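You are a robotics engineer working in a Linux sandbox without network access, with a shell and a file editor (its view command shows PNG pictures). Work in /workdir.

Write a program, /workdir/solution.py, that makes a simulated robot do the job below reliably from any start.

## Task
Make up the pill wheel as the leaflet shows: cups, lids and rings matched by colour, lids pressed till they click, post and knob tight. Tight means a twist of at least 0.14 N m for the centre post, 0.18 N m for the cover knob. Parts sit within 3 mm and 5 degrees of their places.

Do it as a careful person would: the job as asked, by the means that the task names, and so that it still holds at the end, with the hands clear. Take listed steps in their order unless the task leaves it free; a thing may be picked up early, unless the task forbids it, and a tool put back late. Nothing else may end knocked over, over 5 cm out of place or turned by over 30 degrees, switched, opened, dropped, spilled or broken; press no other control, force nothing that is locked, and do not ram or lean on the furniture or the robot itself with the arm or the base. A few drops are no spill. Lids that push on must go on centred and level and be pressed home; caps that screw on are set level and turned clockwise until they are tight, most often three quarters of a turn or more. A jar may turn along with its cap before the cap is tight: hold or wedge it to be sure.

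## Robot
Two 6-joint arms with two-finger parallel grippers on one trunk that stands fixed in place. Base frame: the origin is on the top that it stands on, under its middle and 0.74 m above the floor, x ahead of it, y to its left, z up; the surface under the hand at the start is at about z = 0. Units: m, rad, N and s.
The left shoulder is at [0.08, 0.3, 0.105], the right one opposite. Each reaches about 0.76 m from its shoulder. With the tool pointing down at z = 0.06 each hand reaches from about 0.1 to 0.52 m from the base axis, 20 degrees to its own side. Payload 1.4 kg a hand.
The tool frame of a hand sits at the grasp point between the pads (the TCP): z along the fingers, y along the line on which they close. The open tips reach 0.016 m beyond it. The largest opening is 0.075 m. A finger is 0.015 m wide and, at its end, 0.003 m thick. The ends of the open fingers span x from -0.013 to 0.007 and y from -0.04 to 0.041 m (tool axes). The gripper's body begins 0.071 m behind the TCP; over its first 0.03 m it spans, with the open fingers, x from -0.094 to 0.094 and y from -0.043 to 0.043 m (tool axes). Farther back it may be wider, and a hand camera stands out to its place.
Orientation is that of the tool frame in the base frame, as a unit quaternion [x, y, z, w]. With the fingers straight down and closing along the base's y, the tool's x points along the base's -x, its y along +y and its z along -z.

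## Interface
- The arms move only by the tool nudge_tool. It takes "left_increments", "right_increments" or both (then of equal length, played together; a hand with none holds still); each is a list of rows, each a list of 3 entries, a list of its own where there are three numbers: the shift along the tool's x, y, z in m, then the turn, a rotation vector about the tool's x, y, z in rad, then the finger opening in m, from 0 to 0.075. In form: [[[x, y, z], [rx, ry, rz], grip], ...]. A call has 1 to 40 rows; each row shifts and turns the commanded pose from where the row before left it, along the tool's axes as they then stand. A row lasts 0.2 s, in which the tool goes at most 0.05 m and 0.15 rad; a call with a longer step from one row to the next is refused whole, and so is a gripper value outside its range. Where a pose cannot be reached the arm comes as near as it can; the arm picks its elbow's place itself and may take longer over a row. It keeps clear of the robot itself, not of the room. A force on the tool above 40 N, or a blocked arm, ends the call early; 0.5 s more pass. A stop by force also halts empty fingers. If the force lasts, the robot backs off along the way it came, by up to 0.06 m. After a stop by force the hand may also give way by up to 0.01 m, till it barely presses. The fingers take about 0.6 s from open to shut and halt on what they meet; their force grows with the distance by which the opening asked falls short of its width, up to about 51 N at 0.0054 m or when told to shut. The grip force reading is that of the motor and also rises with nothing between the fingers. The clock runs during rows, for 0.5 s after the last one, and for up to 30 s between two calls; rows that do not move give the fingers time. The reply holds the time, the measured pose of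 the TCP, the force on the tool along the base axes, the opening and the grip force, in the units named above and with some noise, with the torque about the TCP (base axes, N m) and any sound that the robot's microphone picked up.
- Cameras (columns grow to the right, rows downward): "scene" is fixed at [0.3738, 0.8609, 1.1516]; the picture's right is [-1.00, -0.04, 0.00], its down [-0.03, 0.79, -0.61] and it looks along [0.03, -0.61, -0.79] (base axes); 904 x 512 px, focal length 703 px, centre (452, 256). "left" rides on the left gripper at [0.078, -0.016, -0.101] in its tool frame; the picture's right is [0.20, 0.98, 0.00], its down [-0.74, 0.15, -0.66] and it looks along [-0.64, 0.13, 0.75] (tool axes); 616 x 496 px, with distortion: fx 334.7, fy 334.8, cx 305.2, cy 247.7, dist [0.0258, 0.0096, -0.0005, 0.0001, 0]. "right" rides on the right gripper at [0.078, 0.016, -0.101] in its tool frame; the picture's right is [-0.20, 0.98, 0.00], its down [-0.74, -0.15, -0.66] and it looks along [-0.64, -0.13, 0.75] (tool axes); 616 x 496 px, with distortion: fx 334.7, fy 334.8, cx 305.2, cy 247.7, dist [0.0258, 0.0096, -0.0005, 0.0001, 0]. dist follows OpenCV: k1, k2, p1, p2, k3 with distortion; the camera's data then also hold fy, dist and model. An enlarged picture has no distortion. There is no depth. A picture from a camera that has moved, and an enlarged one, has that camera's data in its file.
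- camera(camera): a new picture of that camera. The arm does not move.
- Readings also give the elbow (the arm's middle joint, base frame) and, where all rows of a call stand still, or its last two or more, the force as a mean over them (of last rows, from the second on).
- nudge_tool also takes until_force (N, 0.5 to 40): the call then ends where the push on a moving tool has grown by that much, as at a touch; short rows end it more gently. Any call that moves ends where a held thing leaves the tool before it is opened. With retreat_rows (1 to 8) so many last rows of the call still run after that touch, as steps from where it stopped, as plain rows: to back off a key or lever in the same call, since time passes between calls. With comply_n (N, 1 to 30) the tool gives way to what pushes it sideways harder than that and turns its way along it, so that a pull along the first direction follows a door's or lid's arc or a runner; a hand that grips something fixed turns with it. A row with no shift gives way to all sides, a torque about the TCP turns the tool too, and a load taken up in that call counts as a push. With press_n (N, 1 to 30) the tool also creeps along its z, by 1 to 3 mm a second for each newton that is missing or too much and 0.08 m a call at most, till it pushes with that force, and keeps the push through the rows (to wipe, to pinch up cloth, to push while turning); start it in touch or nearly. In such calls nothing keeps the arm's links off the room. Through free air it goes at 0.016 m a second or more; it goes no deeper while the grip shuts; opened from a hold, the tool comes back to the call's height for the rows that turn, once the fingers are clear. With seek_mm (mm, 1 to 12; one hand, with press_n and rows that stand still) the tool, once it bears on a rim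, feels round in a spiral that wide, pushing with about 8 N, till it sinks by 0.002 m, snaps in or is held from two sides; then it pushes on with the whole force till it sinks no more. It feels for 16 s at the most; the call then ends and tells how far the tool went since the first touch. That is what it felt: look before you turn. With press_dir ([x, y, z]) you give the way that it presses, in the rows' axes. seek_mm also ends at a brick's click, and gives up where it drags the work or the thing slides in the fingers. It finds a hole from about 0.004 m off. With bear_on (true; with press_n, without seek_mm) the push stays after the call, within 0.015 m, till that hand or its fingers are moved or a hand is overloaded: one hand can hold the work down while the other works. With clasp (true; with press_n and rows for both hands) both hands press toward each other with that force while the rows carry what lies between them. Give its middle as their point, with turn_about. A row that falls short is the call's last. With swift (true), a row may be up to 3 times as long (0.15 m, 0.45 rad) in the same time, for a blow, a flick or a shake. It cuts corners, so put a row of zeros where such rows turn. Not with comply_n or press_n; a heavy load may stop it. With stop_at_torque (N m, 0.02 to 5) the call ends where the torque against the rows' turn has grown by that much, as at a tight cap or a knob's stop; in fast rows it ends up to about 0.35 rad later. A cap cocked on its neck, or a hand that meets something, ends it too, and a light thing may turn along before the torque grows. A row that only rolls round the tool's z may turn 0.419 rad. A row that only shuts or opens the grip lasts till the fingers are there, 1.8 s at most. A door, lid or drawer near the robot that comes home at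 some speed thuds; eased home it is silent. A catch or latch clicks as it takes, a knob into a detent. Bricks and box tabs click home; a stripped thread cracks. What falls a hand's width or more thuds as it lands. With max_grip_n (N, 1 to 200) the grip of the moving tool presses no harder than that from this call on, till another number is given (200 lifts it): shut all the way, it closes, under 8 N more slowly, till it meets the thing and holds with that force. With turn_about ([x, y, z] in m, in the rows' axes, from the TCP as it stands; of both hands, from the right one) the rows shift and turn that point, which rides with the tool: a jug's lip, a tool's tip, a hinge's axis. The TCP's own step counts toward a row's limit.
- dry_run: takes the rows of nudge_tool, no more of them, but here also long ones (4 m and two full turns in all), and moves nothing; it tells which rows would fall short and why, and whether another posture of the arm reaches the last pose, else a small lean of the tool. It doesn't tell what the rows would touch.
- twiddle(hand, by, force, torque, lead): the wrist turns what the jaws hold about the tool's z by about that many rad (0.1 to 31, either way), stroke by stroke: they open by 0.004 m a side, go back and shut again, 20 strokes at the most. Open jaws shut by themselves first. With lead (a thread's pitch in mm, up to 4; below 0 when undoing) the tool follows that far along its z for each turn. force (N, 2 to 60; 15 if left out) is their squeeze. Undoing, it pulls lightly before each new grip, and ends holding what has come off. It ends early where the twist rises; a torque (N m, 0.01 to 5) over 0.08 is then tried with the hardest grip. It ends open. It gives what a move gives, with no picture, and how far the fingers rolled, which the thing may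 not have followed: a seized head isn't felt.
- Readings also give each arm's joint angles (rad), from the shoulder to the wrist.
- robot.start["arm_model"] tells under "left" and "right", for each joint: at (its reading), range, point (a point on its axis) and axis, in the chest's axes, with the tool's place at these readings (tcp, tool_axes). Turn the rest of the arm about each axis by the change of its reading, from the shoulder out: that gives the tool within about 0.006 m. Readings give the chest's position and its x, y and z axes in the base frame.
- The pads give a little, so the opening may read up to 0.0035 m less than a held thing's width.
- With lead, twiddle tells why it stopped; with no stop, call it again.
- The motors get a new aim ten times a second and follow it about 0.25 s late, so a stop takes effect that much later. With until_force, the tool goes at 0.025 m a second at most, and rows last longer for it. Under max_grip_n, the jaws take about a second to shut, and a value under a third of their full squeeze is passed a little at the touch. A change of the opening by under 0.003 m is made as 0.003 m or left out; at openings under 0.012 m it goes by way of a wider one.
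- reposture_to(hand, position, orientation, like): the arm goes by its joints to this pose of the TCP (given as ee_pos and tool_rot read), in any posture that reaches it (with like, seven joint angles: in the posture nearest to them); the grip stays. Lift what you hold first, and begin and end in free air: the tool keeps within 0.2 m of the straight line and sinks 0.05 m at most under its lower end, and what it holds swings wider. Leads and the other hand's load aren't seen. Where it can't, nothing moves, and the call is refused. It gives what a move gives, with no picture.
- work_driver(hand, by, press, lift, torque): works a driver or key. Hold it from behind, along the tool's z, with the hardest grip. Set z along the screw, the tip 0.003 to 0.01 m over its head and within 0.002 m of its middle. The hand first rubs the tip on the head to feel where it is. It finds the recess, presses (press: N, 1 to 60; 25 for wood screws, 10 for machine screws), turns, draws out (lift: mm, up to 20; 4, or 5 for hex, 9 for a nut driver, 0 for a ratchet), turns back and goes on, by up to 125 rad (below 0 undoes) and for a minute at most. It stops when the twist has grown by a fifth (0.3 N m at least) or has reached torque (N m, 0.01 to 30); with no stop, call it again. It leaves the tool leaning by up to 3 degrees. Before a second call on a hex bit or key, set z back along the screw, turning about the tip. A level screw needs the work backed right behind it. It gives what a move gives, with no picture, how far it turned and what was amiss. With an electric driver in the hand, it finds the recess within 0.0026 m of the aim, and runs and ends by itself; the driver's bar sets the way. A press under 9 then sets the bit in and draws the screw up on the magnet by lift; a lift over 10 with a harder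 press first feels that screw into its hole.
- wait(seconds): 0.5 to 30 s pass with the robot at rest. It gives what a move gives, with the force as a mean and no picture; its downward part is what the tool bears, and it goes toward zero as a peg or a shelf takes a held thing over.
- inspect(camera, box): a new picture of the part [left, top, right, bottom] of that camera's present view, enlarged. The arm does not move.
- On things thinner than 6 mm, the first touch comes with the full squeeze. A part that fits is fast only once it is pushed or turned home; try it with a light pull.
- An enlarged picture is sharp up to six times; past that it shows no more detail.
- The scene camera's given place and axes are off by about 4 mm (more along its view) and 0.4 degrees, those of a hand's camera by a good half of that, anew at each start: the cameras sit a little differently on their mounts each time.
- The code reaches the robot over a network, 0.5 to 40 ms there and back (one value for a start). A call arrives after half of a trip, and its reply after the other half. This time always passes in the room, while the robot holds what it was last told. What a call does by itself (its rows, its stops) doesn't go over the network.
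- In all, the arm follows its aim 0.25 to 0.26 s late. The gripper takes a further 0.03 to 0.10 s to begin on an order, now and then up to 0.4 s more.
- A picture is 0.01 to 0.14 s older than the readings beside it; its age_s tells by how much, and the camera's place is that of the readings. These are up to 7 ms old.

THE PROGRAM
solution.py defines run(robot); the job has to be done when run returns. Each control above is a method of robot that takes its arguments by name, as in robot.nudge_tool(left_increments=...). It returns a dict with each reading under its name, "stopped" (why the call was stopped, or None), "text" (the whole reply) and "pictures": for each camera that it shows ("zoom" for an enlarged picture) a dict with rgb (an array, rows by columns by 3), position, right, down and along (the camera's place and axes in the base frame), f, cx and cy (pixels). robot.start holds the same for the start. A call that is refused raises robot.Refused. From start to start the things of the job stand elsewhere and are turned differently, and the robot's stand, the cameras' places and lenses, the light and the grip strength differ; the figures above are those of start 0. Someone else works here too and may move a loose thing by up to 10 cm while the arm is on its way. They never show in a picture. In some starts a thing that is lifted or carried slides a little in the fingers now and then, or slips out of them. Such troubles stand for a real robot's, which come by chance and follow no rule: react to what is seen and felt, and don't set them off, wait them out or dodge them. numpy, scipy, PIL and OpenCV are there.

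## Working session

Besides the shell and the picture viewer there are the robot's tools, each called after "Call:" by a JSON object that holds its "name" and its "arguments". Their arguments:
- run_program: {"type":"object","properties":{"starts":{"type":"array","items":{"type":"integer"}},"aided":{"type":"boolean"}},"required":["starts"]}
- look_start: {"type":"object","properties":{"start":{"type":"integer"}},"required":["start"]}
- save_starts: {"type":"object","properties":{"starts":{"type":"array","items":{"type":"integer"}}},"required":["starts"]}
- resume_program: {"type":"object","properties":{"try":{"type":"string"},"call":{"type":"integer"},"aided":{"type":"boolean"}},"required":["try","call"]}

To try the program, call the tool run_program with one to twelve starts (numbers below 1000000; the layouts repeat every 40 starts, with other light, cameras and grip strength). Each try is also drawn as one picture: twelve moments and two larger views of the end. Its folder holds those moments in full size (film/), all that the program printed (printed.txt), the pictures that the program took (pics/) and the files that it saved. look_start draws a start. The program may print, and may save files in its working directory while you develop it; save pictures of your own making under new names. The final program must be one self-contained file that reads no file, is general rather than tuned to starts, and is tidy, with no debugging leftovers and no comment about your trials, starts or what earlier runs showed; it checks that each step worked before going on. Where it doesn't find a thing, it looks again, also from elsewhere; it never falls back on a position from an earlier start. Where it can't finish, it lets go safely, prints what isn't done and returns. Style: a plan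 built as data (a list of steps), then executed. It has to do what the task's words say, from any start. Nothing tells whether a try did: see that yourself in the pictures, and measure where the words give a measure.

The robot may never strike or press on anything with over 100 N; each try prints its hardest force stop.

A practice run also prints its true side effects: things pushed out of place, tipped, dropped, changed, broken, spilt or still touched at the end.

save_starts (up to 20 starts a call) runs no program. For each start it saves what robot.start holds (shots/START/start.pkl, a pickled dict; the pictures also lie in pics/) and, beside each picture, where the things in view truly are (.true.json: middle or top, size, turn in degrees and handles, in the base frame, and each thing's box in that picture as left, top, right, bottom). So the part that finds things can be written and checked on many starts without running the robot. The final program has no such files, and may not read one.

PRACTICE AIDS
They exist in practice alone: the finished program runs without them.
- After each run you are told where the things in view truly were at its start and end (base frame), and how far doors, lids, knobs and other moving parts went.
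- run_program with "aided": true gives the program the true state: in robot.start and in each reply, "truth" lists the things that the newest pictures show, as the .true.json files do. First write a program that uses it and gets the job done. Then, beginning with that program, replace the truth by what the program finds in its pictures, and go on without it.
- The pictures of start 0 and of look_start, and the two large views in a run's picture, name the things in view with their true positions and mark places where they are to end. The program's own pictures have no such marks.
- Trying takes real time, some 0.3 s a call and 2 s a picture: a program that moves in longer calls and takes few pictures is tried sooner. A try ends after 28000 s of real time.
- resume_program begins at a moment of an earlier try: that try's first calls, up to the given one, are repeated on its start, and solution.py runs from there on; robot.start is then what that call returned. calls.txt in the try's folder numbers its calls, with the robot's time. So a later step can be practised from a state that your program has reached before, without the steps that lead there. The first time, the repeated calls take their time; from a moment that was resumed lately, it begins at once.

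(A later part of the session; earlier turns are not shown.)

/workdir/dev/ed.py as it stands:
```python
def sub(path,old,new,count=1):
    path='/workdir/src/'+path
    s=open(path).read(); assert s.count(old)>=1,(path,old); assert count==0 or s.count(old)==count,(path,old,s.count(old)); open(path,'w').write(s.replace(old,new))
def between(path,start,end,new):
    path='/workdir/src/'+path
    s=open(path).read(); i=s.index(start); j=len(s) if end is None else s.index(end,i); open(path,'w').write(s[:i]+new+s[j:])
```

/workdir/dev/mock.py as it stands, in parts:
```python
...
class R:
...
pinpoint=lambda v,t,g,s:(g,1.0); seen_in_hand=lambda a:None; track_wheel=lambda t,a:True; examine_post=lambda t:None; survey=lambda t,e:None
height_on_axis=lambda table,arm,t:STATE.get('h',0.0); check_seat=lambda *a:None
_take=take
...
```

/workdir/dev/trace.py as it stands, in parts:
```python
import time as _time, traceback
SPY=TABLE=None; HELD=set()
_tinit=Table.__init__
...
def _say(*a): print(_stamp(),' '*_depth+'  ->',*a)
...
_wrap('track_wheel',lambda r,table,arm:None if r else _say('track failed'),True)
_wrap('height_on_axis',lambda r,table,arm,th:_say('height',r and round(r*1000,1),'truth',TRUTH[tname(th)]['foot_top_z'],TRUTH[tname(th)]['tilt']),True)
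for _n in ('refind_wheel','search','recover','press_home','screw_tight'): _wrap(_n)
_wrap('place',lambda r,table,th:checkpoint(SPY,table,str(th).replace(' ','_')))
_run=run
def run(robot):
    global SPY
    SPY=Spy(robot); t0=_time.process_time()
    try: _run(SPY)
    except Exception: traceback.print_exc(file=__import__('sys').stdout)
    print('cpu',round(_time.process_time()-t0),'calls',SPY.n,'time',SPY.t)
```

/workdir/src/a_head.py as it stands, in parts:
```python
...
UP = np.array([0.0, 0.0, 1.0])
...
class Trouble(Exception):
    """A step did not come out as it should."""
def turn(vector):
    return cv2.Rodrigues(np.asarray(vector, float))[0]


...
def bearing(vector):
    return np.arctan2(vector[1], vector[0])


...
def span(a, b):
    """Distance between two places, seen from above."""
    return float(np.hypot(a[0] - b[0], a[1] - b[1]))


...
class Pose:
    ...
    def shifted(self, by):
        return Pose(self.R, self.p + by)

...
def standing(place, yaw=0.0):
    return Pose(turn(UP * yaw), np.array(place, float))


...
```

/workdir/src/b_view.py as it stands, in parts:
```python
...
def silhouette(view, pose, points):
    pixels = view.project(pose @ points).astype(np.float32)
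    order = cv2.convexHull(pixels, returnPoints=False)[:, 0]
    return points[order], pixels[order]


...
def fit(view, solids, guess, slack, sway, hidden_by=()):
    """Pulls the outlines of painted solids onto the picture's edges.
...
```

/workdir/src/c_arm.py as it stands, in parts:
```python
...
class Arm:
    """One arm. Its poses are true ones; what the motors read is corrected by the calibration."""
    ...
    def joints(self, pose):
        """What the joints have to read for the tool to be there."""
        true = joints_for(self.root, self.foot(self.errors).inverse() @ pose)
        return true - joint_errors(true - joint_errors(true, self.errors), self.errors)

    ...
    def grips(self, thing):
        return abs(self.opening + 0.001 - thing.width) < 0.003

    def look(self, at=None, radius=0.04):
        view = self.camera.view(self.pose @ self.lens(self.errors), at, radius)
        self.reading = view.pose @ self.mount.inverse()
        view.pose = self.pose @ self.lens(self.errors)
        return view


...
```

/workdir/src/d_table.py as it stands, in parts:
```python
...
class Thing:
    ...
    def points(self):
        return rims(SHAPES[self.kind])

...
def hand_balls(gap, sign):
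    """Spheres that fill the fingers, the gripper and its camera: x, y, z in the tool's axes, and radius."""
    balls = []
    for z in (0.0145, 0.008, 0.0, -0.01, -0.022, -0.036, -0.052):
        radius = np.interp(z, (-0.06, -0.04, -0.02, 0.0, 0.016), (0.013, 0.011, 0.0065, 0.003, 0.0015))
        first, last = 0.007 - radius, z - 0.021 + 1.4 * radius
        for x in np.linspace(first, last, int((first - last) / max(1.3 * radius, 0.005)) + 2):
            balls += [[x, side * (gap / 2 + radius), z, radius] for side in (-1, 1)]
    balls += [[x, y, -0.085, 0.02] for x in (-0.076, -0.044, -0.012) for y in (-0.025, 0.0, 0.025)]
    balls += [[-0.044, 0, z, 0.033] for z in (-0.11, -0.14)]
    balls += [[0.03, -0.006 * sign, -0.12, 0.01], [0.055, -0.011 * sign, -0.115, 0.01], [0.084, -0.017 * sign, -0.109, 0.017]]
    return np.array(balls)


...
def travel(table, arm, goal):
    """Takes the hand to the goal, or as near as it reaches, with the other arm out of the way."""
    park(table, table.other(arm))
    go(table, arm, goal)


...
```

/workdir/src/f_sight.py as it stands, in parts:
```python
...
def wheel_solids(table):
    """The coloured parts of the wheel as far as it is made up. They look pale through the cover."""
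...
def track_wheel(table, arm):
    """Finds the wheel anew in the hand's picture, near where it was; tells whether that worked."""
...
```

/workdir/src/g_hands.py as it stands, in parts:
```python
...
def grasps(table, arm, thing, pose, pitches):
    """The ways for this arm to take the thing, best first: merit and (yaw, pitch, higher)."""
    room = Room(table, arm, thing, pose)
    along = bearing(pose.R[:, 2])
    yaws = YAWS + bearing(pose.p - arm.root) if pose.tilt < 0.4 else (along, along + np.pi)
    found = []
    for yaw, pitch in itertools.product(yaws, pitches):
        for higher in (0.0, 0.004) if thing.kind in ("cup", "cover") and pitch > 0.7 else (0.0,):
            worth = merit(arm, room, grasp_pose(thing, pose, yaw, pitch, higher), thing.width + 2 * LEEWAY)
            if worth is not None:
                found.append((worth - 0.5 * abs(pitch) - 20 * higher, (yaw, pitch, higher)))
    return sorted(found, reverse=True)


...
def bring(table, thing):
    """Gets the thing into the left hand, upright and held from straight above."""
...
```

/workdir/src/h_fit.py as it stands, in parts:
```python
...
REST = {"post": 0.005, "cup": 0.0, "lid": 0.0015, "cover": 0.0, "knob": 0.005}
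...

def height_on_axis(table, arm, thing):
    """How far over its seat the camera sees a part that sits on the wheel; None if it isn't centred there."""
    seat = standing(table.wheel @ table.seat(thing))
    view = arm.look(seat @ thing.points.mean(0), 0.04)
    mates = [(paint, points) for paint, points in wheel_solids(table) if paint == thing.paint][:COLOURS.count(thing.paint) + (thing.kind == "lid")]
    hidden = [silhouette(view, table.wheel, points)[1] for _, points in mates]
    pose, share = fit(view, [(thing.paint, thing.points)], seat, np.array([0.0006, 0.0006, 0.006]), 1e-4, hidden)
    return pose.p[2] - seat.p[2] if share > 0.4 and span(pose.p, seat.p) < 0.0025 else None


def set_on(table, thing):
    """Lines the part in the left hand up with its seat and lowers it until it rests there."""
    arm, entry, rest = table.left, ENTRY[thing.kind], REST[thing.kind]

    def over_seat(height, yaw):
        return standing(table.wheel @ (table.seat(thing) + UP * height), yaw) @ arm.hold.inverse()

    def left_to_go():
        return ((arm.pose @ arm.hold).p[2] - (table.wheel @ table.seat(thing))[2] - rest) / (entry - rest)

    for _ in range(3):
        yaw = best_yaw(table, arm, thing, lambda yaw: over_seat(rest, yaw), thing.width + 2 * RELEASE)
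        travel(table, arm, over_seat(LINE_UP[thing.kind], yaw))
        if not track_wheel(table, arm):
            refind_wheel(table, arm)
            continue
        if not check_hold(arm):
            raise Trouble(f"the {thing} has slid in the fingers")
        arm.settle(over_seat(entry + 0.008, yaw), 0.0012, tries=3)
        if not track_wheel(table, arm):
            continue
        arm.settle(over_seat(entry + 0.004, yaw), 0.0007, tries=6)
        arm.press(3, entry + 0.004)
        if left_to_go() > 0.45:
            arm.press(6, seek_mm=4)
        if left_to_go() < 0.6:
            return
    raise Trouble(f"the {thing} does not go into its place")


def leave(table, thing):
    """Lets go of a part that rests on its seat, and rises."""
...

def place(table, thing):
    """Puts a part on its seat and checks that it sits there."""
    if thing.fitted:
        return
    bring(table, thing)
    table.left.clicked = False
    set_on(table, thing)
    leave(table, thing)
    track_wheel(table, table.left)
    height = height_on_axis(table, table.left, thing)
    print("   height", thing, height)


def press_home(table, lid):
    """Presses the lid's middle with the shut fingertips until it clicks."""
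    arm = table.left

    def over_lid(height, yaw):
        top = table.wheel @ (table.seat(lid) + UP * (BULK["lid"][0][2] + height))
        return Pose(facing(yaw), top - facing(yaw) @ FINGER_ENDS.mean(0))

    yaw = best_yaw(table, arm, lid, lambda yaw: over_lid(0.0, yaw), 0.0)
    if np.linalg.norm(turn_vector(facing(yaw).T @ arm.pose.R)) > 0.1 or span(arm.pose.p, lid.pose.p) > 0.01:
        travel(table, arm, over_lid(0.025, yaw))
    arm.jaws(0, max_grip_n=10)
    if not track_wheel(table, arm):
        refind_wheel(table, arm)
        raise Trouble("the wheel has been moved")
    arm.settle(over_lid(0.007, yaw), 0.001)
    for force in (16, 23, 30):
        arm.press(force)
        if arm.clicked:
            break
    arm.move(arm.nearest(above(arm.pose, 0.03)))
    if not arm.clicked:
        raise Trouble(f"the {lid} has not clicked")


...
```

```bash
cd /workdir && sleep 120; cut -c1-200 /tmp/mock_wheel.txt; grep -l MOVED runs/*/printed.txt
```

```text
 0 ok   r=0.34 takes=25 rows=2023 clear=17 tilt=11 lim=0 14s whicov:l56/18 
 1 ok   r=0.33 takes=23 rows=2004 clear=17 tilt=10 lim=0 11s pincup:l0/7 
 2 ok   r=0.37 takes=23 rows=1749 clear=-7 tilt=9 lim=0 11s redcup:l0/6 whicov:l48/18 
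 3 ok   r=0.27 takes=25 rows=2449 clear=17 tilt=10 lim=0 16s  
 4 ok   r=0.32 takes=21 rows=1546 clear=17 tilt=10 lim=0 7s whicov:l63/18 
 5 ok   r=0.30 takes=22 rows=1753 clear=14 tilt=9 lim=0 10s grecup:l46/27 yelcup:l49/27 whicov:l68/16 
 6 ok   r=0.22 takes=24 rows=2243 clear=17 tilt=3 lim=0 13s  
 7 ok   r=0.44 takes=24 rows=2114 clear=16 tilt=11 lim=0 14s grepos:l43/4 whicov:l60/18 
 8 ok   r=0.30 takes=25 rows=2371 clear=15 tilt=10 lim=0 16s  
 9 ok   r=0.32 takes=20 rows=1533 clear=17 tilt=6 lim=0 8s  
10 ok   r=0.25 takes=20 rows=1554 clear=17 tilt=9 lim=0 7s  
11 ok   r=0.20 takes=23 rows=2026 clear=17 tilt=11 lim=0 12s whicov:l58/18 
12 ok   r=0.32 takes=25 rows=2400 clear=15 tilt=9 lim=0 16s  
13 ok   r=0.25 takes=23 rows=1920 clear=17 tilt=9 lim=0 12s whicov:l60/18 
14 ok   r=0.36 takes=21 rows=1685 clear=16 tilt=10 lim=0 10s whicov:l46/18 
15 ok   r=0.36 takes=23 rows=1774 clear=16 tilt=10 lim=0 11s yelcup:l46/27 whicov:l66/18 
16 ok   r=0.32 takes=22 rows=1798 clear=17 tilt=1 lim=0 10s  
17 ok   r=0.33 takes=24 rows=1841 clear=-1 tilt=11 lim=0 14s grecup:l49/27 whicov:l60/18 
18 ok   r=0.26 takes=24 rows=2160 clear=16 tilt=6 lim=0 13s  
19 ok   r=0.20 takes=19 rows=1534 clear=13 tilt=1 lim=0 7s  
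20 ok   r=0.35 takes=25 rows=2221 clear=17 tilt=9 lim=0 17s whicov:l53/18 
21 ok   r=0.32 takes=23 rows=1847 clear=15 tilt=10 lim=0 11s whicov:l49/18 
22 FAIL r=0.46 takes=14 rows=951 clear=-17 tilt=10 lim=0 5s  ['put the green cup in its ring: the hand cannot reach the place for the green cup']
23 ok   r=0.25 takes=23 rows=1864 clear=-1 tilt=11 lim=0 10s whicov:l58/18 
24 ok   r=0.22 takes=25 rows=2183 clear=17 tilt=11 lim=0 16s whicov:l66/18 
25 FAIL r=0.46 takes=11 rows=890 clear=17 tilt=11 lim=0 11s yelcup:l58/10 ['put the green cup in its ring: no hand can take the green cup']
26 ok   r=0.25 takes=22 rows=1999 clear=17 tilt=10 lim=0 11s  
27 ok   r=0.32 takes=25 rows=2327 clear=15 tilt=4 lim=0 15s  
28 ok   r=0.40 takes=23 rows=2156 clear=16 tilt=9 lim=0 14s  
29 ok   r=0.22 takes=21 rows=1842 clear=17 tilt=7 lim=0 10s  
30 ok   r=0.17 takes=19 rows=1509 clear=17 tilt=6 lim=0 6s  
31 ok   r=0.40 takes=23 rows=2079 clear=15 tilt=11 lim=0 12s grepos:r-43/6 whicov:l70/15 
32 ok   r=0.26 takes=18 rows=1449 clear=17 tilt=9 lim=0 6s  
33 ok   r=0.32 takes=21 rows=1687 clear=-7 tilt=11 lim=0 10s whicov:l46/18 
34 ok   r=0.31 takes=23 rows=2070 clear=17 tilt=6 lim=0 12s  
35 ok   r=0.16 takes=20 rows=1594 clear=16 tilt=7 lim=0 7s  
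36 ok   r=0.37 takes=23 rows=1690 clear=16 tilt=9 lim=0 11s whicov:l46/18 
37 ok   r=0.27 takes=22 rows=1565 clear=17 tilt=9 lim=0 9s whicov:l51/18 
38 ok   r=0.27 takes=25 rows=2357 clear=16 tilt=3 lim=0 14s  
39 ok   r=0.38 takes=26 rows=2220 clear=16 tilt=10 lim=0 16s whicov:l68/16 
```

```bash
cd /workdir && python - <<'E'
import sys; sys.path.insert(0,'dev')
from ed import *
sub('d_table.py','-0.109, 0.017]','-0.109, 0.0185]')
sub('c_arm.py','return abs(self.opening + 0.001 - thing.width) < 0.003','return -0.006 < self.opening - thing.width < 0.002')
G='g_hands.py'
sub(G,'''(0.0, 0.004) if thing.kind in''','''(0.0, 0.004, 0.007) if thing.kind in''')
H='h_fit.py'
between(H,'def height_on_axis','def set_on','''def height_on_axis(table, thing):
    """How far over its seat the left hand's camera sees a part; None if it doesn't see it centred there."""
    arm = table.left
    for swivel in (0.0, 0.7, 0.7):
        if swivel:
            swivel *= -np.sign(arm.joints(arm.pose)[5])
            travel(table, arm, Pose(turn(UP * swivel) @ arm.pose.R, arm.pose.p))
        if not track_wheel(table, arm):
            continue
        seat = standing(table.wheel @ table.seat(thing))
        view = arm.look(seat @ thing.points.mean(0), 0.04)
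        top = (thing.points + table.seat(thing))[:, 2].max()
        beneath = [silhouette(view, table.wheel, points)[1] for paint, points in wheel_solids(table)
                   if paint == thing.paint and points[:, 2].max() < top - 0.001]
        pose, share = fit(view, [(thing.paint, thing.points)], seat, np.array([0.0006, 0.0006, 0.006]), 1e-4, beneath)
        if share > 0.4 and span(pose.p, seat.p) < 0.0025:
            return pose.p[2] - seat.p[2]
    return None


''')
between(H,'def place(','def press_home','''def place(table, thing):
    """Puts a part on its seat and checks that it sits there."""
    if thing.fitted:
        return
    bring(table, thing)
    table.left.clicked = False
    set_on(table, thing)
    leave(table, thing)
    height = height_on_axis(table, thing)
    if height is None or height > REST[thing.kind] + 0.003:
        thing.fitted, thing.pose = False, thing.pose.shifted(UP * (height or 0.0))
        raise Trouble(f"the {thing} does not sit in its place")


''')
sub(H,'''    track_wheel(table, arm)
    height = height_on_axis(table, arm, thing)
    print("   height", thing, height)
    if stops < 2:
''','''    if stops < 2 or (height_on_axis(table, thing) or 0.0) > 0.0025:
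''')
E
python - <<'E'
s=open('/workdir/dev/trace.py').read()
s=s.replace("lambda r,table,arm,th:_say('height'","lambda r,table,th:_say('height'")
s=s.replace("_run=run\n","""_follow=Arm.follow
def _f(self,path,**o):
    z=self.pose.p[2]; r=_follow(self,path,**o)
    if 'stop_at_torque' in o: _say('stroke z %.1f -> %.1f'%((z-TABLE.wheel.p[2])*1000,(self.pose.p[2]-TABLE.wheel.p[2])*1000),'off %.1f'%(span(self.pose.p,TABLE.wheel.p)*1000),'wheel %.1f'%np.degrees(bearing(TABLE.wheel.R[:,0])),self.reply['left_ft_torque'][2],self.reply['left_contact_force'],self.opening,r)
    return r
Arm.follow=_f
_run=run
""")
s=s.replace("""    print('cpu',""","""    print('.'*4000); print('cpu',""") if False else s
# keep the reply short: log to a file, print only troubles
s=s.replace("SPY=TABLE=None;","import builtins\n_LOG=open('trace.txt','w')\ndef print(*a,**k):\n    builtins.print(*a,file=_LOG,flush=True)\n    if len(a)==1 and not str(a[0]).startswith(('[',' ')) or 'MOVED' in str(a[1:2]) or a[0]=='cpu': builtins.print(*a)\nSPY=TABLE=None;")
open('/workdir/dev/trace.py','w').write(s)
s=open('/workdir/dev/mock.py').read()
s=s.replace("height_on_axis=lambda table,arm,t:","height_on_axis=lambda table,t:")
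open('/workdir/dev/mock.py','w').write(s)
E
OMP_NUM_THREADS=1 python dev/mock.py plain 25 31; dev/build.sh dev/aid.py dev/trace.py
```

```text
25 FAIL r=0.40 takes=11 rows=856 clear=17 tilt=10 lim=0 10s yelcup:l58/14 ['put the green cup in its ring: no hand can take the green cup']
31 ok   r=0.40 takes=23 rows=2112 clear=14 tilt=11 lim=0 13s grepos:r-43/6 whicov:l70/20 
```

Call:
{"name": "run_program", "arguments": {"starts": [31,3,16,25], "aided": true}}

```text
start 31: the program ran to its end; ended at 1510 s after 1005 calls; force stops 0; side effects: none; picture: runs/021_start31/film.png
truly, at the start (base frame, m): pill wheel base middle [0.43, 0.146, 0.013], turned -141.0 degrees; red pill cup middle [0.603, 0.189, 0.014], turned 111.0 degrees; orange pill cup middle [0.354, 0.306, 0.014], turned 128.0 degrees; yellow pill cup middle [0.674, 0.366, 0.014], turned -71.0 degrees; green pill cup middle [0.488, 0.464, 0.014], turned 114.0 degrees; blue pill cup middle [0.474, 0.324, 0.014], turned -142.0 degrees; purple pill cup middle [0.573, 0.247, 0.014], turned 29.0 degrees; pink pill cup middle [0.564, 0.347, 0.014], turned 90.0 degrees; clear cover middle [0.786, 0.137, 0.029], turned -47.0 degrees; red cup lid middle [0.098, 0.05, 0.006], turned 128.0 degrees; orange cup lid middle [0.274, -0.099, 0.006], turned 54.0 degrees; yellow cup lid middle [0.258, 0.193, 0.006], turned 148.0 degrees; green cup lid middle [0.218, -0.171, 0.006], turned -156.0 degrees; blue cup lid middle [0.157, -0.2, 0.006], turned 79.0 degrees; purple cup lid middle [0.214, 0.078, 0.006], turned -78.0 degrees; pink cup lid middle [0.371, -0.121, 0.006], turned 153.0 degrees
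truly, at the end (base frame, m): pill wheel base middle [0.423, 0.132, 0.013], turned -149.0 degrees; red pill cup middle [0.394, 0.182, 0.028], turned 132.0 degrees; orange pill cup middle [0.443, 0.187, 0.028], turned 109.0 degrees; yellow pill cup middle [0.478, 0.15, 0.028], turned -56.0 degrees; green pill cup middle [0.471, 0.1, 0.028], turned 89.0 degrees; blue pill cup middle [0.428, 0.074, 0.028], turned 178.0 degrees; purple pill cup middle [0.381, 0.093, 0.028], turned -113.0 degrees; pink pill cup middle [0.365, 0.14, 0.028], turned -40.0 degrees; clear cover middle [0.786, 0.137, 0.029], turned -47.0 degrees; red cup lid middle [0.394, 0.182, 0.042], turned 127.0 degrees; orange cup lid middle [0.443, 0.187, 0.042], turned 62.0 degrees; yellow cup lid middle [0.478, 0.15, 0.042], turned -138.0 degrees; green cup lid middle [0.471, 0.1, 0.042], turned 59.0 degrees; blue cup lid middle [0.428, 0.074, 0.042], turned -140.0 degrees; purple cup lid middle [0.381, 0.093, 0.042], turned -58.0 degrees; pink cup lid middle [0.382, -0.121, 0.018], turned -173.0 degrees
put the yellow cup in its ring: the hand does not get down to the yellow cup
[ 638  888.1s]    MOVED pink cup lid [0.371, -0.119, 0.009] [0.368, -0.1, 0.018] 154.0 -172.0 91
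[ 641  890.9s]    MOVED pink cup lid [0.368, -0.104, 0.018] [0.383, -0.123, 0.02] -173.0 -176.0 88
set the pink lid on: the fingers missed the pink lid
set the pink lid on: the pink lid is not where it was
set the pink lid on: not found: pink lid
set the pink lid on: not found: pink lid
set the pink lid on: not found: pink lid
Not done: set the pink lid on, press the pink lid home, put the cover on, set the knob on, screw the knob tight
cpu 80 calls 1005 time 1509.7

start 3: the program ran to its end; ended at 962 s after 636 calls; force stops 0; side effects: none; picture: runs/021_start3/film.png
truly, at the start (base frame, m): pill wheel base middle [0.292, 0.056, 0.013], turned -139.0 degrees; red pill cup middle [0.436, 0.129, 0.014], turned -83.0 degrees; yellow pill cup middle [0.57, 0.329, 0.014], turned -124.0 degrees; green pill cup middle [0.408, 0.303, 0.014], turned 63.0 degrees; blue pill cup middle [0.367, 0.2, 0.014], turned -16.0 degrees; purple pill cup middle [0.491, 0.232, 0.014], turned -29.0 degrees; pink pill cup middle [0.499, 0.305, 0.014], turned 51.0 degrees; clear cover middle [0.64, 0.148, 0.029], turned -161.0 degrees; red cup lid middle [-0.042, -0.098, 0.006], turned 83.0 degrees; orange cup lid middle [0.192, -0.171, 0.006], turned -180.0 degrees; yellow cup lid middle [0.064, -0.086, 0.006], turned 157.0 degrees; green cup lid middle [0.0, -0.178, 0.006], turned -153.0 degrees; blue cup lid middle [-0.036, -0.266, 0.006], turned 112.0 degrees; purple cup lid middle [0.139, -0.202, 0.006], turned 136.0 degrees; pink cup lid middle [0.119, -0.034, 0.006], turned 143.0 degrees; centre post middle [0.248, -0.121, 0.013], turned -48.0 degrees
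truly, at the end (base frame, m): pill wheel base middle [0.286, 0.051, 0.013], turned -144.0 degrees; red pill cup middle [0.252, 0.097, 0.028], turned -123.0 degrees; orange pill cup middle [0.302, 0.106, 0.028], turned 34.0 degrees; yellow pill cup middle [0.339, 0.073, 0.028], turned 117.0 degrees; green pill cup middle [0.337, 0.022, 0.028], turned 23.0 degrees; blue pill cup middle [0.296, -0.007, 0.028], turned -46.0 degrees; purple pill cup middle [0.247, 0.008, 0.028], turned -58.0 degrees; pink pill cup middle [0.228, 0.054, 0.028], turned -20.0 degrees; clear cover middle [0.64, 0.148, 0.029], turned -161.0 degrees; red cup lid middle [0.252, 0.097, 0.042], turned 53.0 degrees; orange cup lid middle [0.302, 0.106, 0.042], turned -51.0 degrees; yellow cup lid middle [0.339, 0.073, 0.042], turned -132.0 degrees; green cup lid middle [0.337, 0.022, 0.042], turned 87.0 degrees; blue cup lid middle [-0.036, -0.266, 0.006], turned 112.0 degrees; purple cup lid middle [0.247, 0.008, 0.042], turned 156.0 degrees; pink cup lid middle [0.228, 0.054, 0.042], turned 163.0 degrees
set the blue lid on: the right arm falls short
set the blue lid on: the right arm falls short
set the blue lid on: the right arm falls short
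set the blue lid on: the right arm falls short
set the blue lid on: the right arm falls short
Not done: set the blue lid on, press the blue lid home, put the cover on, set the knob on, screw the knob tight
cpu 50 calls 636 time 962.0

start 16: the program ran to its end; ended at 901 s after 648 calls; force stops 0; side effects: none; picture: runs/021_start16/film.png
truly, at the start (base frame, m): pill wheel base middle [0.302, 0.26, 0.013], turned -89.0 degrees; red pill cup middle [0.223, 0.398, 0.014], turned -94.0 degrees; orange pill cup middle [0.163, 0.493, 0.014], turned -148.0 degrees; yellow pill cup middle [0.377, 0.57, 0.014], turned 132.0 degrees; green pill cup middle [0.208, 0.666, 0.014], turned -156.0 degrees; blue pill cup middle [0.366, 0.42, 0.014], turned 4.0 degrees; purple pill cup middle [0.307, 0.416, 0.014], turned 26.0 degrees; pink pill cup middle [0.309, 0.481, 0.014], turned -123.0 degrees; clear cover middle [0.542, 0.507, 0.029], turned -173.0 degrees; red cup lid middle [0.199, 0.07, 0.006], turned 100.0 degrees; orange cup lid middle [0.472, -0.048, 0.006], turned -32.0 degrees; yellow cup lid middle [0.254, 0.115, 0.006], turned 1.0 degrees; green cup lid middle [0.386, -0.007, 0.006], turned 14.0 degrees; blue cup lid middle [0.302, -0.188, 0.006], turned 177.0 degrees; purple cup lid middle [0.266, 0.005, 0.006], turned 113.0 degrees; pink cup lid middle [0.391, 0.08, 0.006], turned 53.0 degrees
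truly, at the end (base frame, m): pill wheel base middle [0.302, 0.259, 0.013], turned -85.0 degrees; red pill cup middle [0.244, 0.254, 0.028], turned -135.0 degrees; orange pill cup middle [0.262, 0.3, 0.028], turned 161.0 degrees; yellow pill cup middle [0.31, 0.316, 0.028], turned 81.0 degrees; green pill cup middle [0.352, 0.288, 0.028], turned 132.0 degrees; blue pill cup middle [0.357, 0.238, 0.028], turned -25.0 degrees; purple pill cup middle [0.32, 0.203, 0.028], turned -9.0 degrees; pink pill cup middle [0.27, 0.21, 0.028], turned 176.0 degrees; clear cover middle [0.542, 0.507, 0.029], turned -173.0 degrees; red cup lid middle [0.244, 0.254, 0.042], turned 150.0 degrees; orange cup lid middle [0.264, 0.324, 0.032], turned -131.0 degrees; yellow cup lid middle [0.31, 0.316, 0.042], turned 52.0 degrees; green cup lid middle [0.352, 0.288, 0.042], turned 54.0 degrees; blue cup lid middle [0.302, -0.188, 0.006], turned 177.0 degrees; purple cup lid middle [0.32, 0.203, 0.042], turned 153.0 degrees; pink cup lid middle [0.27, 0.21, 0.042], turned 58.0 degrees
[ 537  732.1s]    MOVED orange cup lid [0.477, -0.053, 0.007] [0.465, -0.033, 0.018] -32.0 22.0 90
set the orange lid on: the hand does not get down to the orange lid
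[ 548  742.2s]    MOVED orange cup lid [0.464, -0.033, 0.018] [0.445, -0.003, 0.006] 22.0 124.0 180
set the orange lid on: the left arm falls short
set the orange lid on: the orange lid is not where it was
set the orange lid on: the orange lid is not where it was
press the orange lid home: the orange lid has not clicked
press the orange lid home: the orange lid has not clicked
press the orange lid home: the orange lid has not clicked
press the orange lid home: the orange lid has not clicked
press the orange lid home: the orange lid has not clicked
[ 648  897.9s]    MOVED orange cup lid [0.258, 0.301, 0.047] [0.264, 0.324, 0.032] -126.0 -131.0 106
Not done: press the orange lid home, set the blue lid on, press the blue lid home, put the cover on, set the knob on, screw the knob tight
cpu 51 calls 648 time 901.5

start 25: the program ran to its end; ended at 568 s after 357 calls; force stops 0; side effects: pills yellow cup is still touched; picture: runs/021_start25/film.png
truly, at the start (base frame, m): pill wheel base middle [0.418, 0.124, 0.013], turned -138.0 degrees; red pill cup middle [0.599, 0.182, 0.014], turned -160.0 degrees; orange pill cup middle [0.454, 0.402, 0.014], turned 137.0 degrees; yellow pill cup middle [0.769, 0.323, 0.014], turned 30.0 degrees; green pill cup middle [0.762, 0.445, 0.014], turned -127.0 degrees; blue pill cup middle [0.524, 0.272, 0.014], turned -55.0 degrees; purple pill cup middle [0.65, 0.297, 0.014], turned -71.0 degrees; pink pill cup middle [0.52, 0.471, 0.014], turned -135.0 degrees; clear cover middle [0.75, 0.02, 0.029], turned -40.0 degrees; red cup lid middle [0.213, 0.15, 0.006], turned -152.0 degrees; orange cup lid middle [0.153, -0.034, 0.006], turned -40.0 degrees; yellow cup lid middle [0.281, -0.042, 0.006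], turned 152.0 degrees; green cup lid middle [0.192, -0.115, 0.006], turned 135.0 degrees; blue cup lid middle [0.102, -0.143, 0.006], turned 130.0 degrees; purple cup lid middle [0.254, 0.047, 0.006], turned 121.0 degrees; pink cup lid middle [0.316, 0.028, 0.006], turned -144.0 degrees
truly, at the end (base frame, m): pill wheel base middle [0.409, 0.112, 0.013], turned -148.0 degrees; red pill cup middle [0.379, 0.161, 0.028], turned -150.0 degrees; orange pill cup middle [0.428, 0.166, 0.028], turned 111.0 degrees; yellow pill cup middle [0.069, 0.458, 0.13], turned 128.0 degrees; green pill cup middle [0.762, 0.445, 0.014], turned -127.0 degrees; blue pill cup middle [0.415, 0.054, 0.028], turned -35.0 degrees; purple pill cup middle [0.368, 0.071, 0.028], turned -112.0 degrees; pink pill cup middle [0.351, 0.119, 0.028], turned -85.0 degrees; clear cover middle [0.75, 0.02, 0.029], turned -40.0 degrees; red cup lid middle [0.213, 0.15, 0.006], turned -152.0 degrees; orange cup lid middle [0.153, -0.034, 0.006], turned -40.0 degrees; yellow cup lid middle [0.281, -0.042, 0.006], turned 152.0 degrees; green cup lid middle [0.192, -0.115, 0.006], turned 135.0 degrees; blue cup lid middle [0.102, -0.143, 0.006], turned 130.0 degrees; purple cup lid middle [0.254, 0.047, 0.006], turned 121.0 degrees; pink cup lid middle [0.316, 0.028, 0.006], turned -144.0 degrees
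put the yellow cup in its ring: the hand does not get down to the yellow cup
put the yellow cup in its ring: there is no free place for the yellow cup
put the yellow cup in its ring: there is no free place for the yellow cup
put the yellow cup in its ring: there is no free place for the yellow cup
put the yellow cup in its ring: there is no free place for the yellow cup
Not done: put the yellow cup in its ring, put the green cup in its ring, set the red lid on, press the red lid home, set the purple lid on, press the purple lid home, set the orange lid on, press the orange lid home, set the pink lid on, press the pink lid home, set the yellow lid on, press the yellow lid home, set the green lid on, press the green lid home, set the blue lid on, press the blue lid home, put the cover on, set the knob on, screw the knob tight
cpu 54 calls 357 time 568.0
```

```bash
cd /workdir && grep -v -E "scatter|^       " runs/021_start31/trace.txt | cut -c1-190 | sed -n '1,60p'; echo ....; grep -n -A22 "place yellow cup" runs/021_start31/trace.txt | cut -c1-230 | head -50; echo ....; grep -A16 "place pink lid" runs/021_start31/trace.txt | head -30 | cut -c1-230
```

```text
[   0    0.0s] look_round None
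[  24    9.6s]   -> wheel (array([434.71, 151.54,   0.97]), 129) ([0.43, 0.146, 0.013], -231.0) leaflet (array([525.  , -78.25,   0.  ]), 138)
[  26    9.6s] calibrate left [0.43 0.15 0.  ]
[  47   48.0s]   -> [ 21.44  -5.09  12.63   9.99 -80.7   25.49   9.97  14.49   2.88  15.22   1.08   0.53  -0.79  -0.69 -10.14   1.24] [0.54 1.27 0.47]
[  49   48.0s] calibrate right [ 0.22 -0.1   0.01]
[  69   87.5s]   -> [ 15.68  -1.59  17.9   41.05 -19.66 -23.59  18.92  -0.42   2.2  -14.06  -1.75  22.06  18.22   3.21  -3.46   3.28] [ 0.12 -1.35  0.71]
[  69   87.5s] find_all None
[  69   87.5s]  search [0.35 0.15 0.  ]
[  71   87.5s]   -> missing []
[  71   87.5s] place post
[  73   87.5s]  examine_post
[  76  103.1s]    -> post: off [ 8.17  3.46 -0.4 ] tilt 90/90 -116.90442117493413 -117.0
[  76  103.1s]  take right post (1.1012 0.7500 0.0000)
[  86  125.9s]    -> post: off [ 0.52  8.09 -0.22] tilt 90/90 open 0.025 seen [1.51 0.24 1.73]
[  86  125.9s]  set_down right P[0. 0. 0.]t0
[  92  137.4s]  examine_post
[  96  154.5s]    -> post: off [-187.29  -27.31   20.91] tilt 0/90 -169.3091525336502 -117.0
[  96  154.5s]  take left post (-0.7746 0.0000 0.0000)
[ 104  162.4s]    -> post: off [-186.34  -25.59   20.79] tilt 0/90 open 0.025 seen [-2.17 -0.23 -2.47]
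[ 104  162.4s]  set_on post
[ 114  172.4s]    -> rest [0.02 0.6  0.31]
[ 118  174.8s]    -> height 3.9 truth [0.0, 0.026] 90
[ 118  174.8s] screw_tight post
[ 123  191.8s]    -> stroke z 53.9 -> 50.1 off 2.1 wheel 129.2 0.06 [-0.5, -2.0, 11.4] 0.025 False
[ 130  212.1s]    -> stroke z 55.2 -> 51.8 off 4.1 wheel 128.4 0.04 [-0.5, -2.5, 11.2] 0.025 False
[ 138  235.7s]    -> stroke z 55.4 -> 51.2 off 1.3 wheel 127.2 0.15 [3.4, -5.3, 11.5] 0.025 False
[ 145  257.4s]    -> stroke z 54.1 -> 50.7 off 0.8 wheel 126.9 0.07 [-0.8, -2.3, 11.4] 0.025 False
[ 153  280.7s]    -> stroke z 54.7 -> 51.1 off 2.7 wheel 126.4 0.13 [-4.6, 0.5, 9.9] 0.025 False
[ 162  302.4s]    -> stroke z 54.8 -> 51.1 off 5.5 wheel 125.2 0.03 [0.8, -3.3, 12.6] 0.025 False
[ 171  322.8s]    stopped: stopped in row 19 (left hand): the torque grew by the amount asked; the commanded pose is now the measured one
[ 171  322.8s]    -> stroke z 57.0 -> 56.5 off 2.5 wheel 123.3 0.02 [-1.7, 1.3, -1.8] 0.0246 True
[ 180  335.2s]    stopped: stopped in row 3 (left hand): the torque grew by the amount asked; the commanded pose is now the measured one
[ 180  335.2s]    -> stroke z 55.5 -> 55.4 off 1.3 wheel 124.4 -0.16 [3.1, -1.9, 1.3] 0.0246 True
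[ 185  338.8s]    -> height -0.4 truth [0.0, 0.026] 90
[ 185  338.8s] place orange cup
[ 187  338.8s]  take left orange cup (0.0412 0.0000 0.0000)
[ 195  350.9s]    -> orange cup: off [  2.87   7.75 -15.28] tilt 0/0 open 0.0339 seen [ 0.98  0.04 -0.71]
[ 195  350.9s]  set_on orange cup
[ 208  363.4s]    -> rest [ 0.34  0.75 -0.33]
[ 212  365.9s]    -> height -0.8 truth [0.014, 0.042] 0
[ 212  365.9s] place blue cup
[ 214  365.9s]  take left blue cup (0.0742 0.0000 0.0000)
[ 222  375.8s]    -> blue cup: off [  4.9    7.93 -15.96] tilt 0/0 open 0.0342 seen [ 1.69 -0.01 -2.38]
[ 222  375.8s]  set_on blue cup
[ 233  388.0s]    -> rest [ 0.44  0.34 -2.59]
[ 237  390.6s]    -> height -1.2 truth [0.014, 0.042] 0
[ 237  390.6s] place green cup
[ 238  390.6s]  take left green cup (1.0748 0.0000 0.0000)
[ 245  402.1s]    -> green cup: off [  3.55   8.83 -21.24] tilt 0/1 open 0.0339 seen [ 1.33  0.02 -4.4 ]
[ 245  402.1s]  set_on green cup
[ 255  413.3s]    -> rest [ 1.31  0.38 -2.6 ]
[ 259  415.8s]    -> height -0.9 truth [0.014, 0.042] 0
[ 259  415.8s] place pink cup
[ 260  415.8s]  take left pink cup (2.0248 0.0000 0.0000)
[ 270  428.1s]    -> pink cup: off [  3.06   7.7  -21.86] tilt 0/1 open 0.0342 seen [ 1.17 -0.13 -3.67]
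[ 270  428.1s]  set_on pink cup
[ 281  441.8s]    -> rest [ 0.91  0.83 -2.78]
[ 285  444.0s]    -> height -0.9 truth [0.014, 0.042] 0
[ 285  444.0s] place purple cup
[ 287  444.0s]  take left purple cup (1.8305 0.0000 0.0000)
....
110:[ 352  519.8s] place yellow cup
111-[ 354  519.8s]  take left yellow cup (0.1174 0.6000 0.0000)
112-put the yellow cup in its ring: the hand does not get down to the yellow cup
113-[ 363  533.8s] recover
114:[ 365  536.9s] place yellow cup
115-[ 367  536.9s]  take left yellow cup (0.1199 0.7000 0.0000)
116-[ 376  547.1s]    -> yellow cup: off [ 12.69   6.68 -10.08] tilt 0/1 open 0.0336 seen [ 1.24  0.07 -1.31]
117-[ 376  547.1s]  set_down left P[0. 0. 0.]t0
118-[ 382  556.1s]  take left yellow cup (0.0957 0.0000 0.0000)
119-[ 391  566.3s]    -> yellow cup: off [  4.59   8.07 -15.95] tilt 0/0 open 0.0333 seen [ 0.79  0.06 -1.49]
120-[ 391  566.3s]  set_on yellow cup
121-[ 403  578.6s]    -> rest [ 0.76  0.9  -1.09]
122-[ 407  581.0s]    -> height 0.0 truth [0.014, 0.042] 0
123-[ 407  581.0s] place yellow lid
124-[ 408  581.0s]  take left yellow lid (-0.4627 0.0000 0.0000)
125-[ 417  592.9s]    -> yellow lid: off [  3.6    6.67 -15.97] tilt 0/0 open 0.0352 seen [ 1.23  0.04 -0.33]
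126-[ 417  592.9s]  set_on yellow lid
127-[ 427  604.2s]    -> rest [0.04 0.77 3.48]
128-[ 431  606.4s]    -> height 0.6 truth [0.037, 0.048] 0
129-[ 431  606.4s] press_home yellow lid
130-[ 438  617.3s]     heard: snap
131-[ 439  618.5s] place red lid
132-[ 441  618.5s]  take left red lid (-0.7081 0.0000 0.0000)
133-[ 450  632.0s]    -> red lid: off [  2.34   6.71 -14.07] tilt 0/0 open 0.0349 seen [ 0.26 -0.02 -0.45]
134-[ 450  632.0s]  set_on red lid
135-[ 460  643.7s]    -> rest [0.74 1.12 1.43]
136-[ 464  646.2s]    -> height 3.3 truth [0.037, 0.048] 0
....
[ 627  871.0s] place pink lid
[ 629  871.0s]  take left pink lid (3.2654 0.0000 0.0000)
[ 638  888.1s]    MOVED pink cup lid [0.371, -0.119, 0.009] [0.368, -0.1, 0.018] 154.0 -172.0 91
[ 641  890.9s]    MOVED pink cup lid [0.368, -0.104, 0.018] [0.383, -0.123, 0.02] -173.0 -176.0 88
set the pink lid on: the fingers missed the pink lid
[ 641  894.6s] recover
[ 643  897.4s] place pink lid
[ 645  897.4s]  take left pink lid (3.2671 0.0000 0.0000)
set the pink lid on: the pink lid is not where it was
[ 647  898.9s] recover
[ 648  900.0s]  find_all None
[ 648  900.0s]   search [ 0.38 -0.12  0.  ]
set the pink lid on: not found: pink lid
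[ 767 1104.3s] recover
[ 767 1104.3s]  find_all None
[ 767 1104.3s]   search [ 0.38 -0.12  0.  ]
set the pink lid on: not found: pink lid
[ 885 1303.6s] recover
[ 885 1303.6s]  find_all None
[ 885 1303.6s]   search [ 0.38 -0.12  0.  ]
set the pink lid on: not found: pink lid
Not done: set the pink lid on, press the pink lid home, put the cover on, set the knob on, screw the knob tight
cpu 80 calls 1005 time 1509.7
```

```bash
cd /workdir && grep -A10 "place blue lid" runs/021_start3/trace.txt | head -14 | cut -c1-260; echo ....; grep -A22 "place orange lid" runs/021_start16/trace.txt | head -50 | cut -c1-230; echo ....; grep -A16 "place yellow cup" runs/021_start25/trace.txt | head -40 | cut -c1-230
```

```text
[ 597  910.1s] place blue lid
[ 598  910.1s]  take right blue lid (8.3831 0.0000 0.0000)
[ 600  926.6s]     right hand out of reach, approached as far as the arm can: row 34 (row 34: the arm would meet the robot's body; short by 0.014 m and 0.105 rad)
[ 601  927.3s]     right hand out of reach, approached as far as the arm can: row 1 (row 1: the arm would meet the robot's body; short by 0.009 m and 0.07 rad)
[ 602  928.1s]     right hand out of reach, approached as far as the arm can: row 1 (row 1: the arm would meet the robot's body; short by 0.009 m and 0.07 rad)
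[ 603  928.8s]     right hand out of reach, approached as far as the arm can: row 1 (row 1: the arm would meet the robot's body; short by 0.009 m and 0.07 rad)
set the blue lid on: the right arm falls short
[ 603  928.8s] recover
[ 605  931.3s] place blue lid
[ 607  931.3s]  take right blue lid (8.3831 0.0000 0.0000)
[ 608  933.1s]     right hand out of reach, approached as far as the arm can: row 1 (row 1: the arm would meet the robot's body; short by 0.004 m and 0.017 rad)
[ 609  933.8s]     right hand out of reach, approached as far as the arm can: row 1 (row 1: the arm would meet the robot's body; short by 0.013 m and 0.052 rad)
[ 610  934.8s]     right hand out of reach, approached as far as the arm can: row 1 (row 1: the arm would meet the robot's body; short by 0.013 m and 0.052 rad)
[ 611  935.5s]     right hand out of reach, approached as far as the arm can: row 1 (row 1: the arm would meet the robot's body; short by 0.019 m and 0.07 rad)
....
[ 532  725.1s] place orange lid
[ 533  725.1s]  take left orange lid (3.4862 0.0000 0.0000)
[ 537  732.1s]    MOVED orange cup lid [0.477, -0.053, 0.007] [0.465, -0.033, 0.018] -32.0 22.0 90
[ 538  733.9s]     left hand out of reach, approached as far as the arm can: row 1 (row 1: joint 4 at its end (1 is at the shoulder); short by 0.006 m and 0.035 rad)
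[ 541  736.4s]     left hand out of reach, approached as far as the arm can: row 1 (row 1: joint 4 at its end (1 is at the shoulder); short by 0.02 m and 0.07 rad)
set the orange lid on: the hand does not get down to the orange lid
[ 542  737.3s] recover
[ 543  738.1s]     left hand out of reach, approached as far as the arm can: row 1 (row 1: joint 4 at its end (1 is at the shoulder); short by 0.019 m and 0.017 rad)
[ 543  738.1s] place orange lid
[ 545  738.1s]  take right orange lid (2.2889 0.0000 0.0000)
[ 546  741.2s]     left hand out of reach, approached as far as the arm can: row 4 (row 4: joint 4 at its end (1 is at the shoulder); short by 0.01 m and 0.035 rad)
[ 547  742.2s]     left hand out of reach, approached as far as the arm can: row 2 (row 2: joint 4 at its end (1 is at the shoulder); short by 0.011 m and 0.0 rad)
[ 548  742.2s]    MOVED orange cup lid [0.464, -0.033, 0.018] [0.445, -0.003, 0.006] 22.0 124.0 180
[ 548  743.2s]     left hand out of reach, approached as far as the arm can: row 2 (row 2: joint 4 at its end (1 is at the shoulder); short by 0.014 m and 0.0 rad)
[ 550  752.8s]     left hand out of reach, approached as far as the arm can: row 3 (row 3: joint 4 at its end (1 is at the shoulder); short by 0.006 m and 0.052 rad)
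set the orange lid on: the left arm falls short
[ 550  752.8s] recover
[ 550  752.8s] place orange lid
[ 551  752.8s]  take right orange lid (2.2889 0.0000 0.0000)
set the orange lid on: the orange lid is not where it was
[ 553  762.7s] recover
[ 554  764.1s]  find_all None
[ 554  764.1s]   search [ 0.48 -0.05  0.  ]
[ 560  780.2s]    -> missing []
[ 560  780.2s] place orange lid
[ 562  780.2s]  take left orange lid (4.2193 0.0000 0.0000)
set the orange lid on: the orange lid is not where it was
[ 564  783.8s] recover
[ 565  785.2s]  find_all None
[ 565  785.2s]   search [ 0.44 -0.    0.  ]
[ 572  802.2s]    -> missing []
[ 572  802.2s] place orange lid
[ 574  802.2s]  take left orange lid (4.2184 0.0000 0.0000)
[ 583  813.3s]    -> orange lid: off [ -0.88  -6.25 -22.2 ] tilt 0/180 open 0.0346 seen [ 3.32  0.49 -1.72]
[ 583  813.3s]  set_on orange lid
[ 592  825.1s]    -> rest [2.64 0.76 0.29]
[ 596  827.5s]    -> height -1.9 truth [0.042, 0.053] 180
[ 596  827.5s] press_home orange lid
press the orange lid home: the orange lid has not clicked
[ 604  841.0s] recover
[ 606  843.4s] press_home orange lid
press the orange lid home: the orange lid has not clicked
[ 614  854.4s] recover
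[ 616  857.0s] press_home orange lid
press the orange lid home: the orange lid has not clicked
[ 624  867.9s] recover
[ 626  870.5s] press_home orange lid
press the orange lid home: the orange lid has not clicked
[ 636  883.3s] recover
[ 638  886.0s] press_home orange lid
....
[ 325  499.3s] place yellow cup
[ 326  499.3s]  take left yellow cup (0.0434 0.9500 0.0000)
put the yellow cup in its ring: the hand does not get down to the yellow cup
[ 335  514.0s] recover
[ 337  517.2s] place yellow cup
[ 338  517.2s]  take left yellow cup (0.0380 1.0100 0.0000)
[ 350  530.9s]    -> yellow cup: off [17.15  4.61 -2.76] tilt 0/1 open 0.0342 seen [ 0.9  -0.01  0.48]
[ 350  530.9s]  set_down left P[0. 0. 0.]t0
put the yellow cup in its ring: there is no free place for the yellow cup
[ 350  530.9s] recover
[ 352  538.9s]  set_down left P[0. 0. 0.]t0
put the yellow cup in its ring: there is no free place for the yellow cup
[ 352  538.9s] recover
[ 354  546.9s]  set_down left P[0. 0. 0.]t0
put the yellow cup in its ring: there is no free place for the yellow cup
[ 354  546.9s] recover
[ 356  554.8s]  set_down left P[0. 0. 0.]t0
put the yellow cup in its ring: there is no free place for the yellow cup
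Not done: put the yellow cup in its ring, put the green cup in its ring, set the red lid on, press the red lid home, set the purple lid on, press the purple lid home, set the orange lid on, press the orange lid home, set the pink 
cpu 54 calls 357 time 568.0
```

```bash
cd /workdir && python dev/sh.py 021_start31 3 630-648 && cp view/a.png view/b.png && python dev/sh.py 021_start16 3 534-564; sed -n '629,642p' runs/021_start31/calls.txt | tr '\n' ';'; echo; sed -n '533,548p' runs/021_start16/calls.txt | tr '\n' ';'
```

```text
629 871.2 s inspect;630 880.1 s nudge_tool;631 882.5 s nudge_tool;632 884.0 s nudge_tool;633 884.0 s inspect;634 885.2 s nudge_tool;635 886.1 s nudge_tool;636 887.0 s nudge_tool;637 888.1 s nudge_tool;638 889.0 s nudge_tool;639 889.9 s nudge_tool;640 890.9 s nudge_tool;641 894.6 s nudge_tool;642 895.7 s nudge_tool;
533 725.1 s camera;534 730.8 s nudge_tool;535 730.8 s inspect;536 732.1 s nudge_tool;537 733.0 s nudge_tool;538 733.9 s nudge_tool;539 734.8 s nudge_tool;540 735.7 s nudge_tool;541 736.4 s nudge_tool;542 737.3 s nudge_tool;543 738.1 s nudge_tool;544 738.1 s camera;545 738.3 s inspect;546 741.2 s nudge_tool;547 742.2 s nudge_tool;548 743.2 s nudge_tool;
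```

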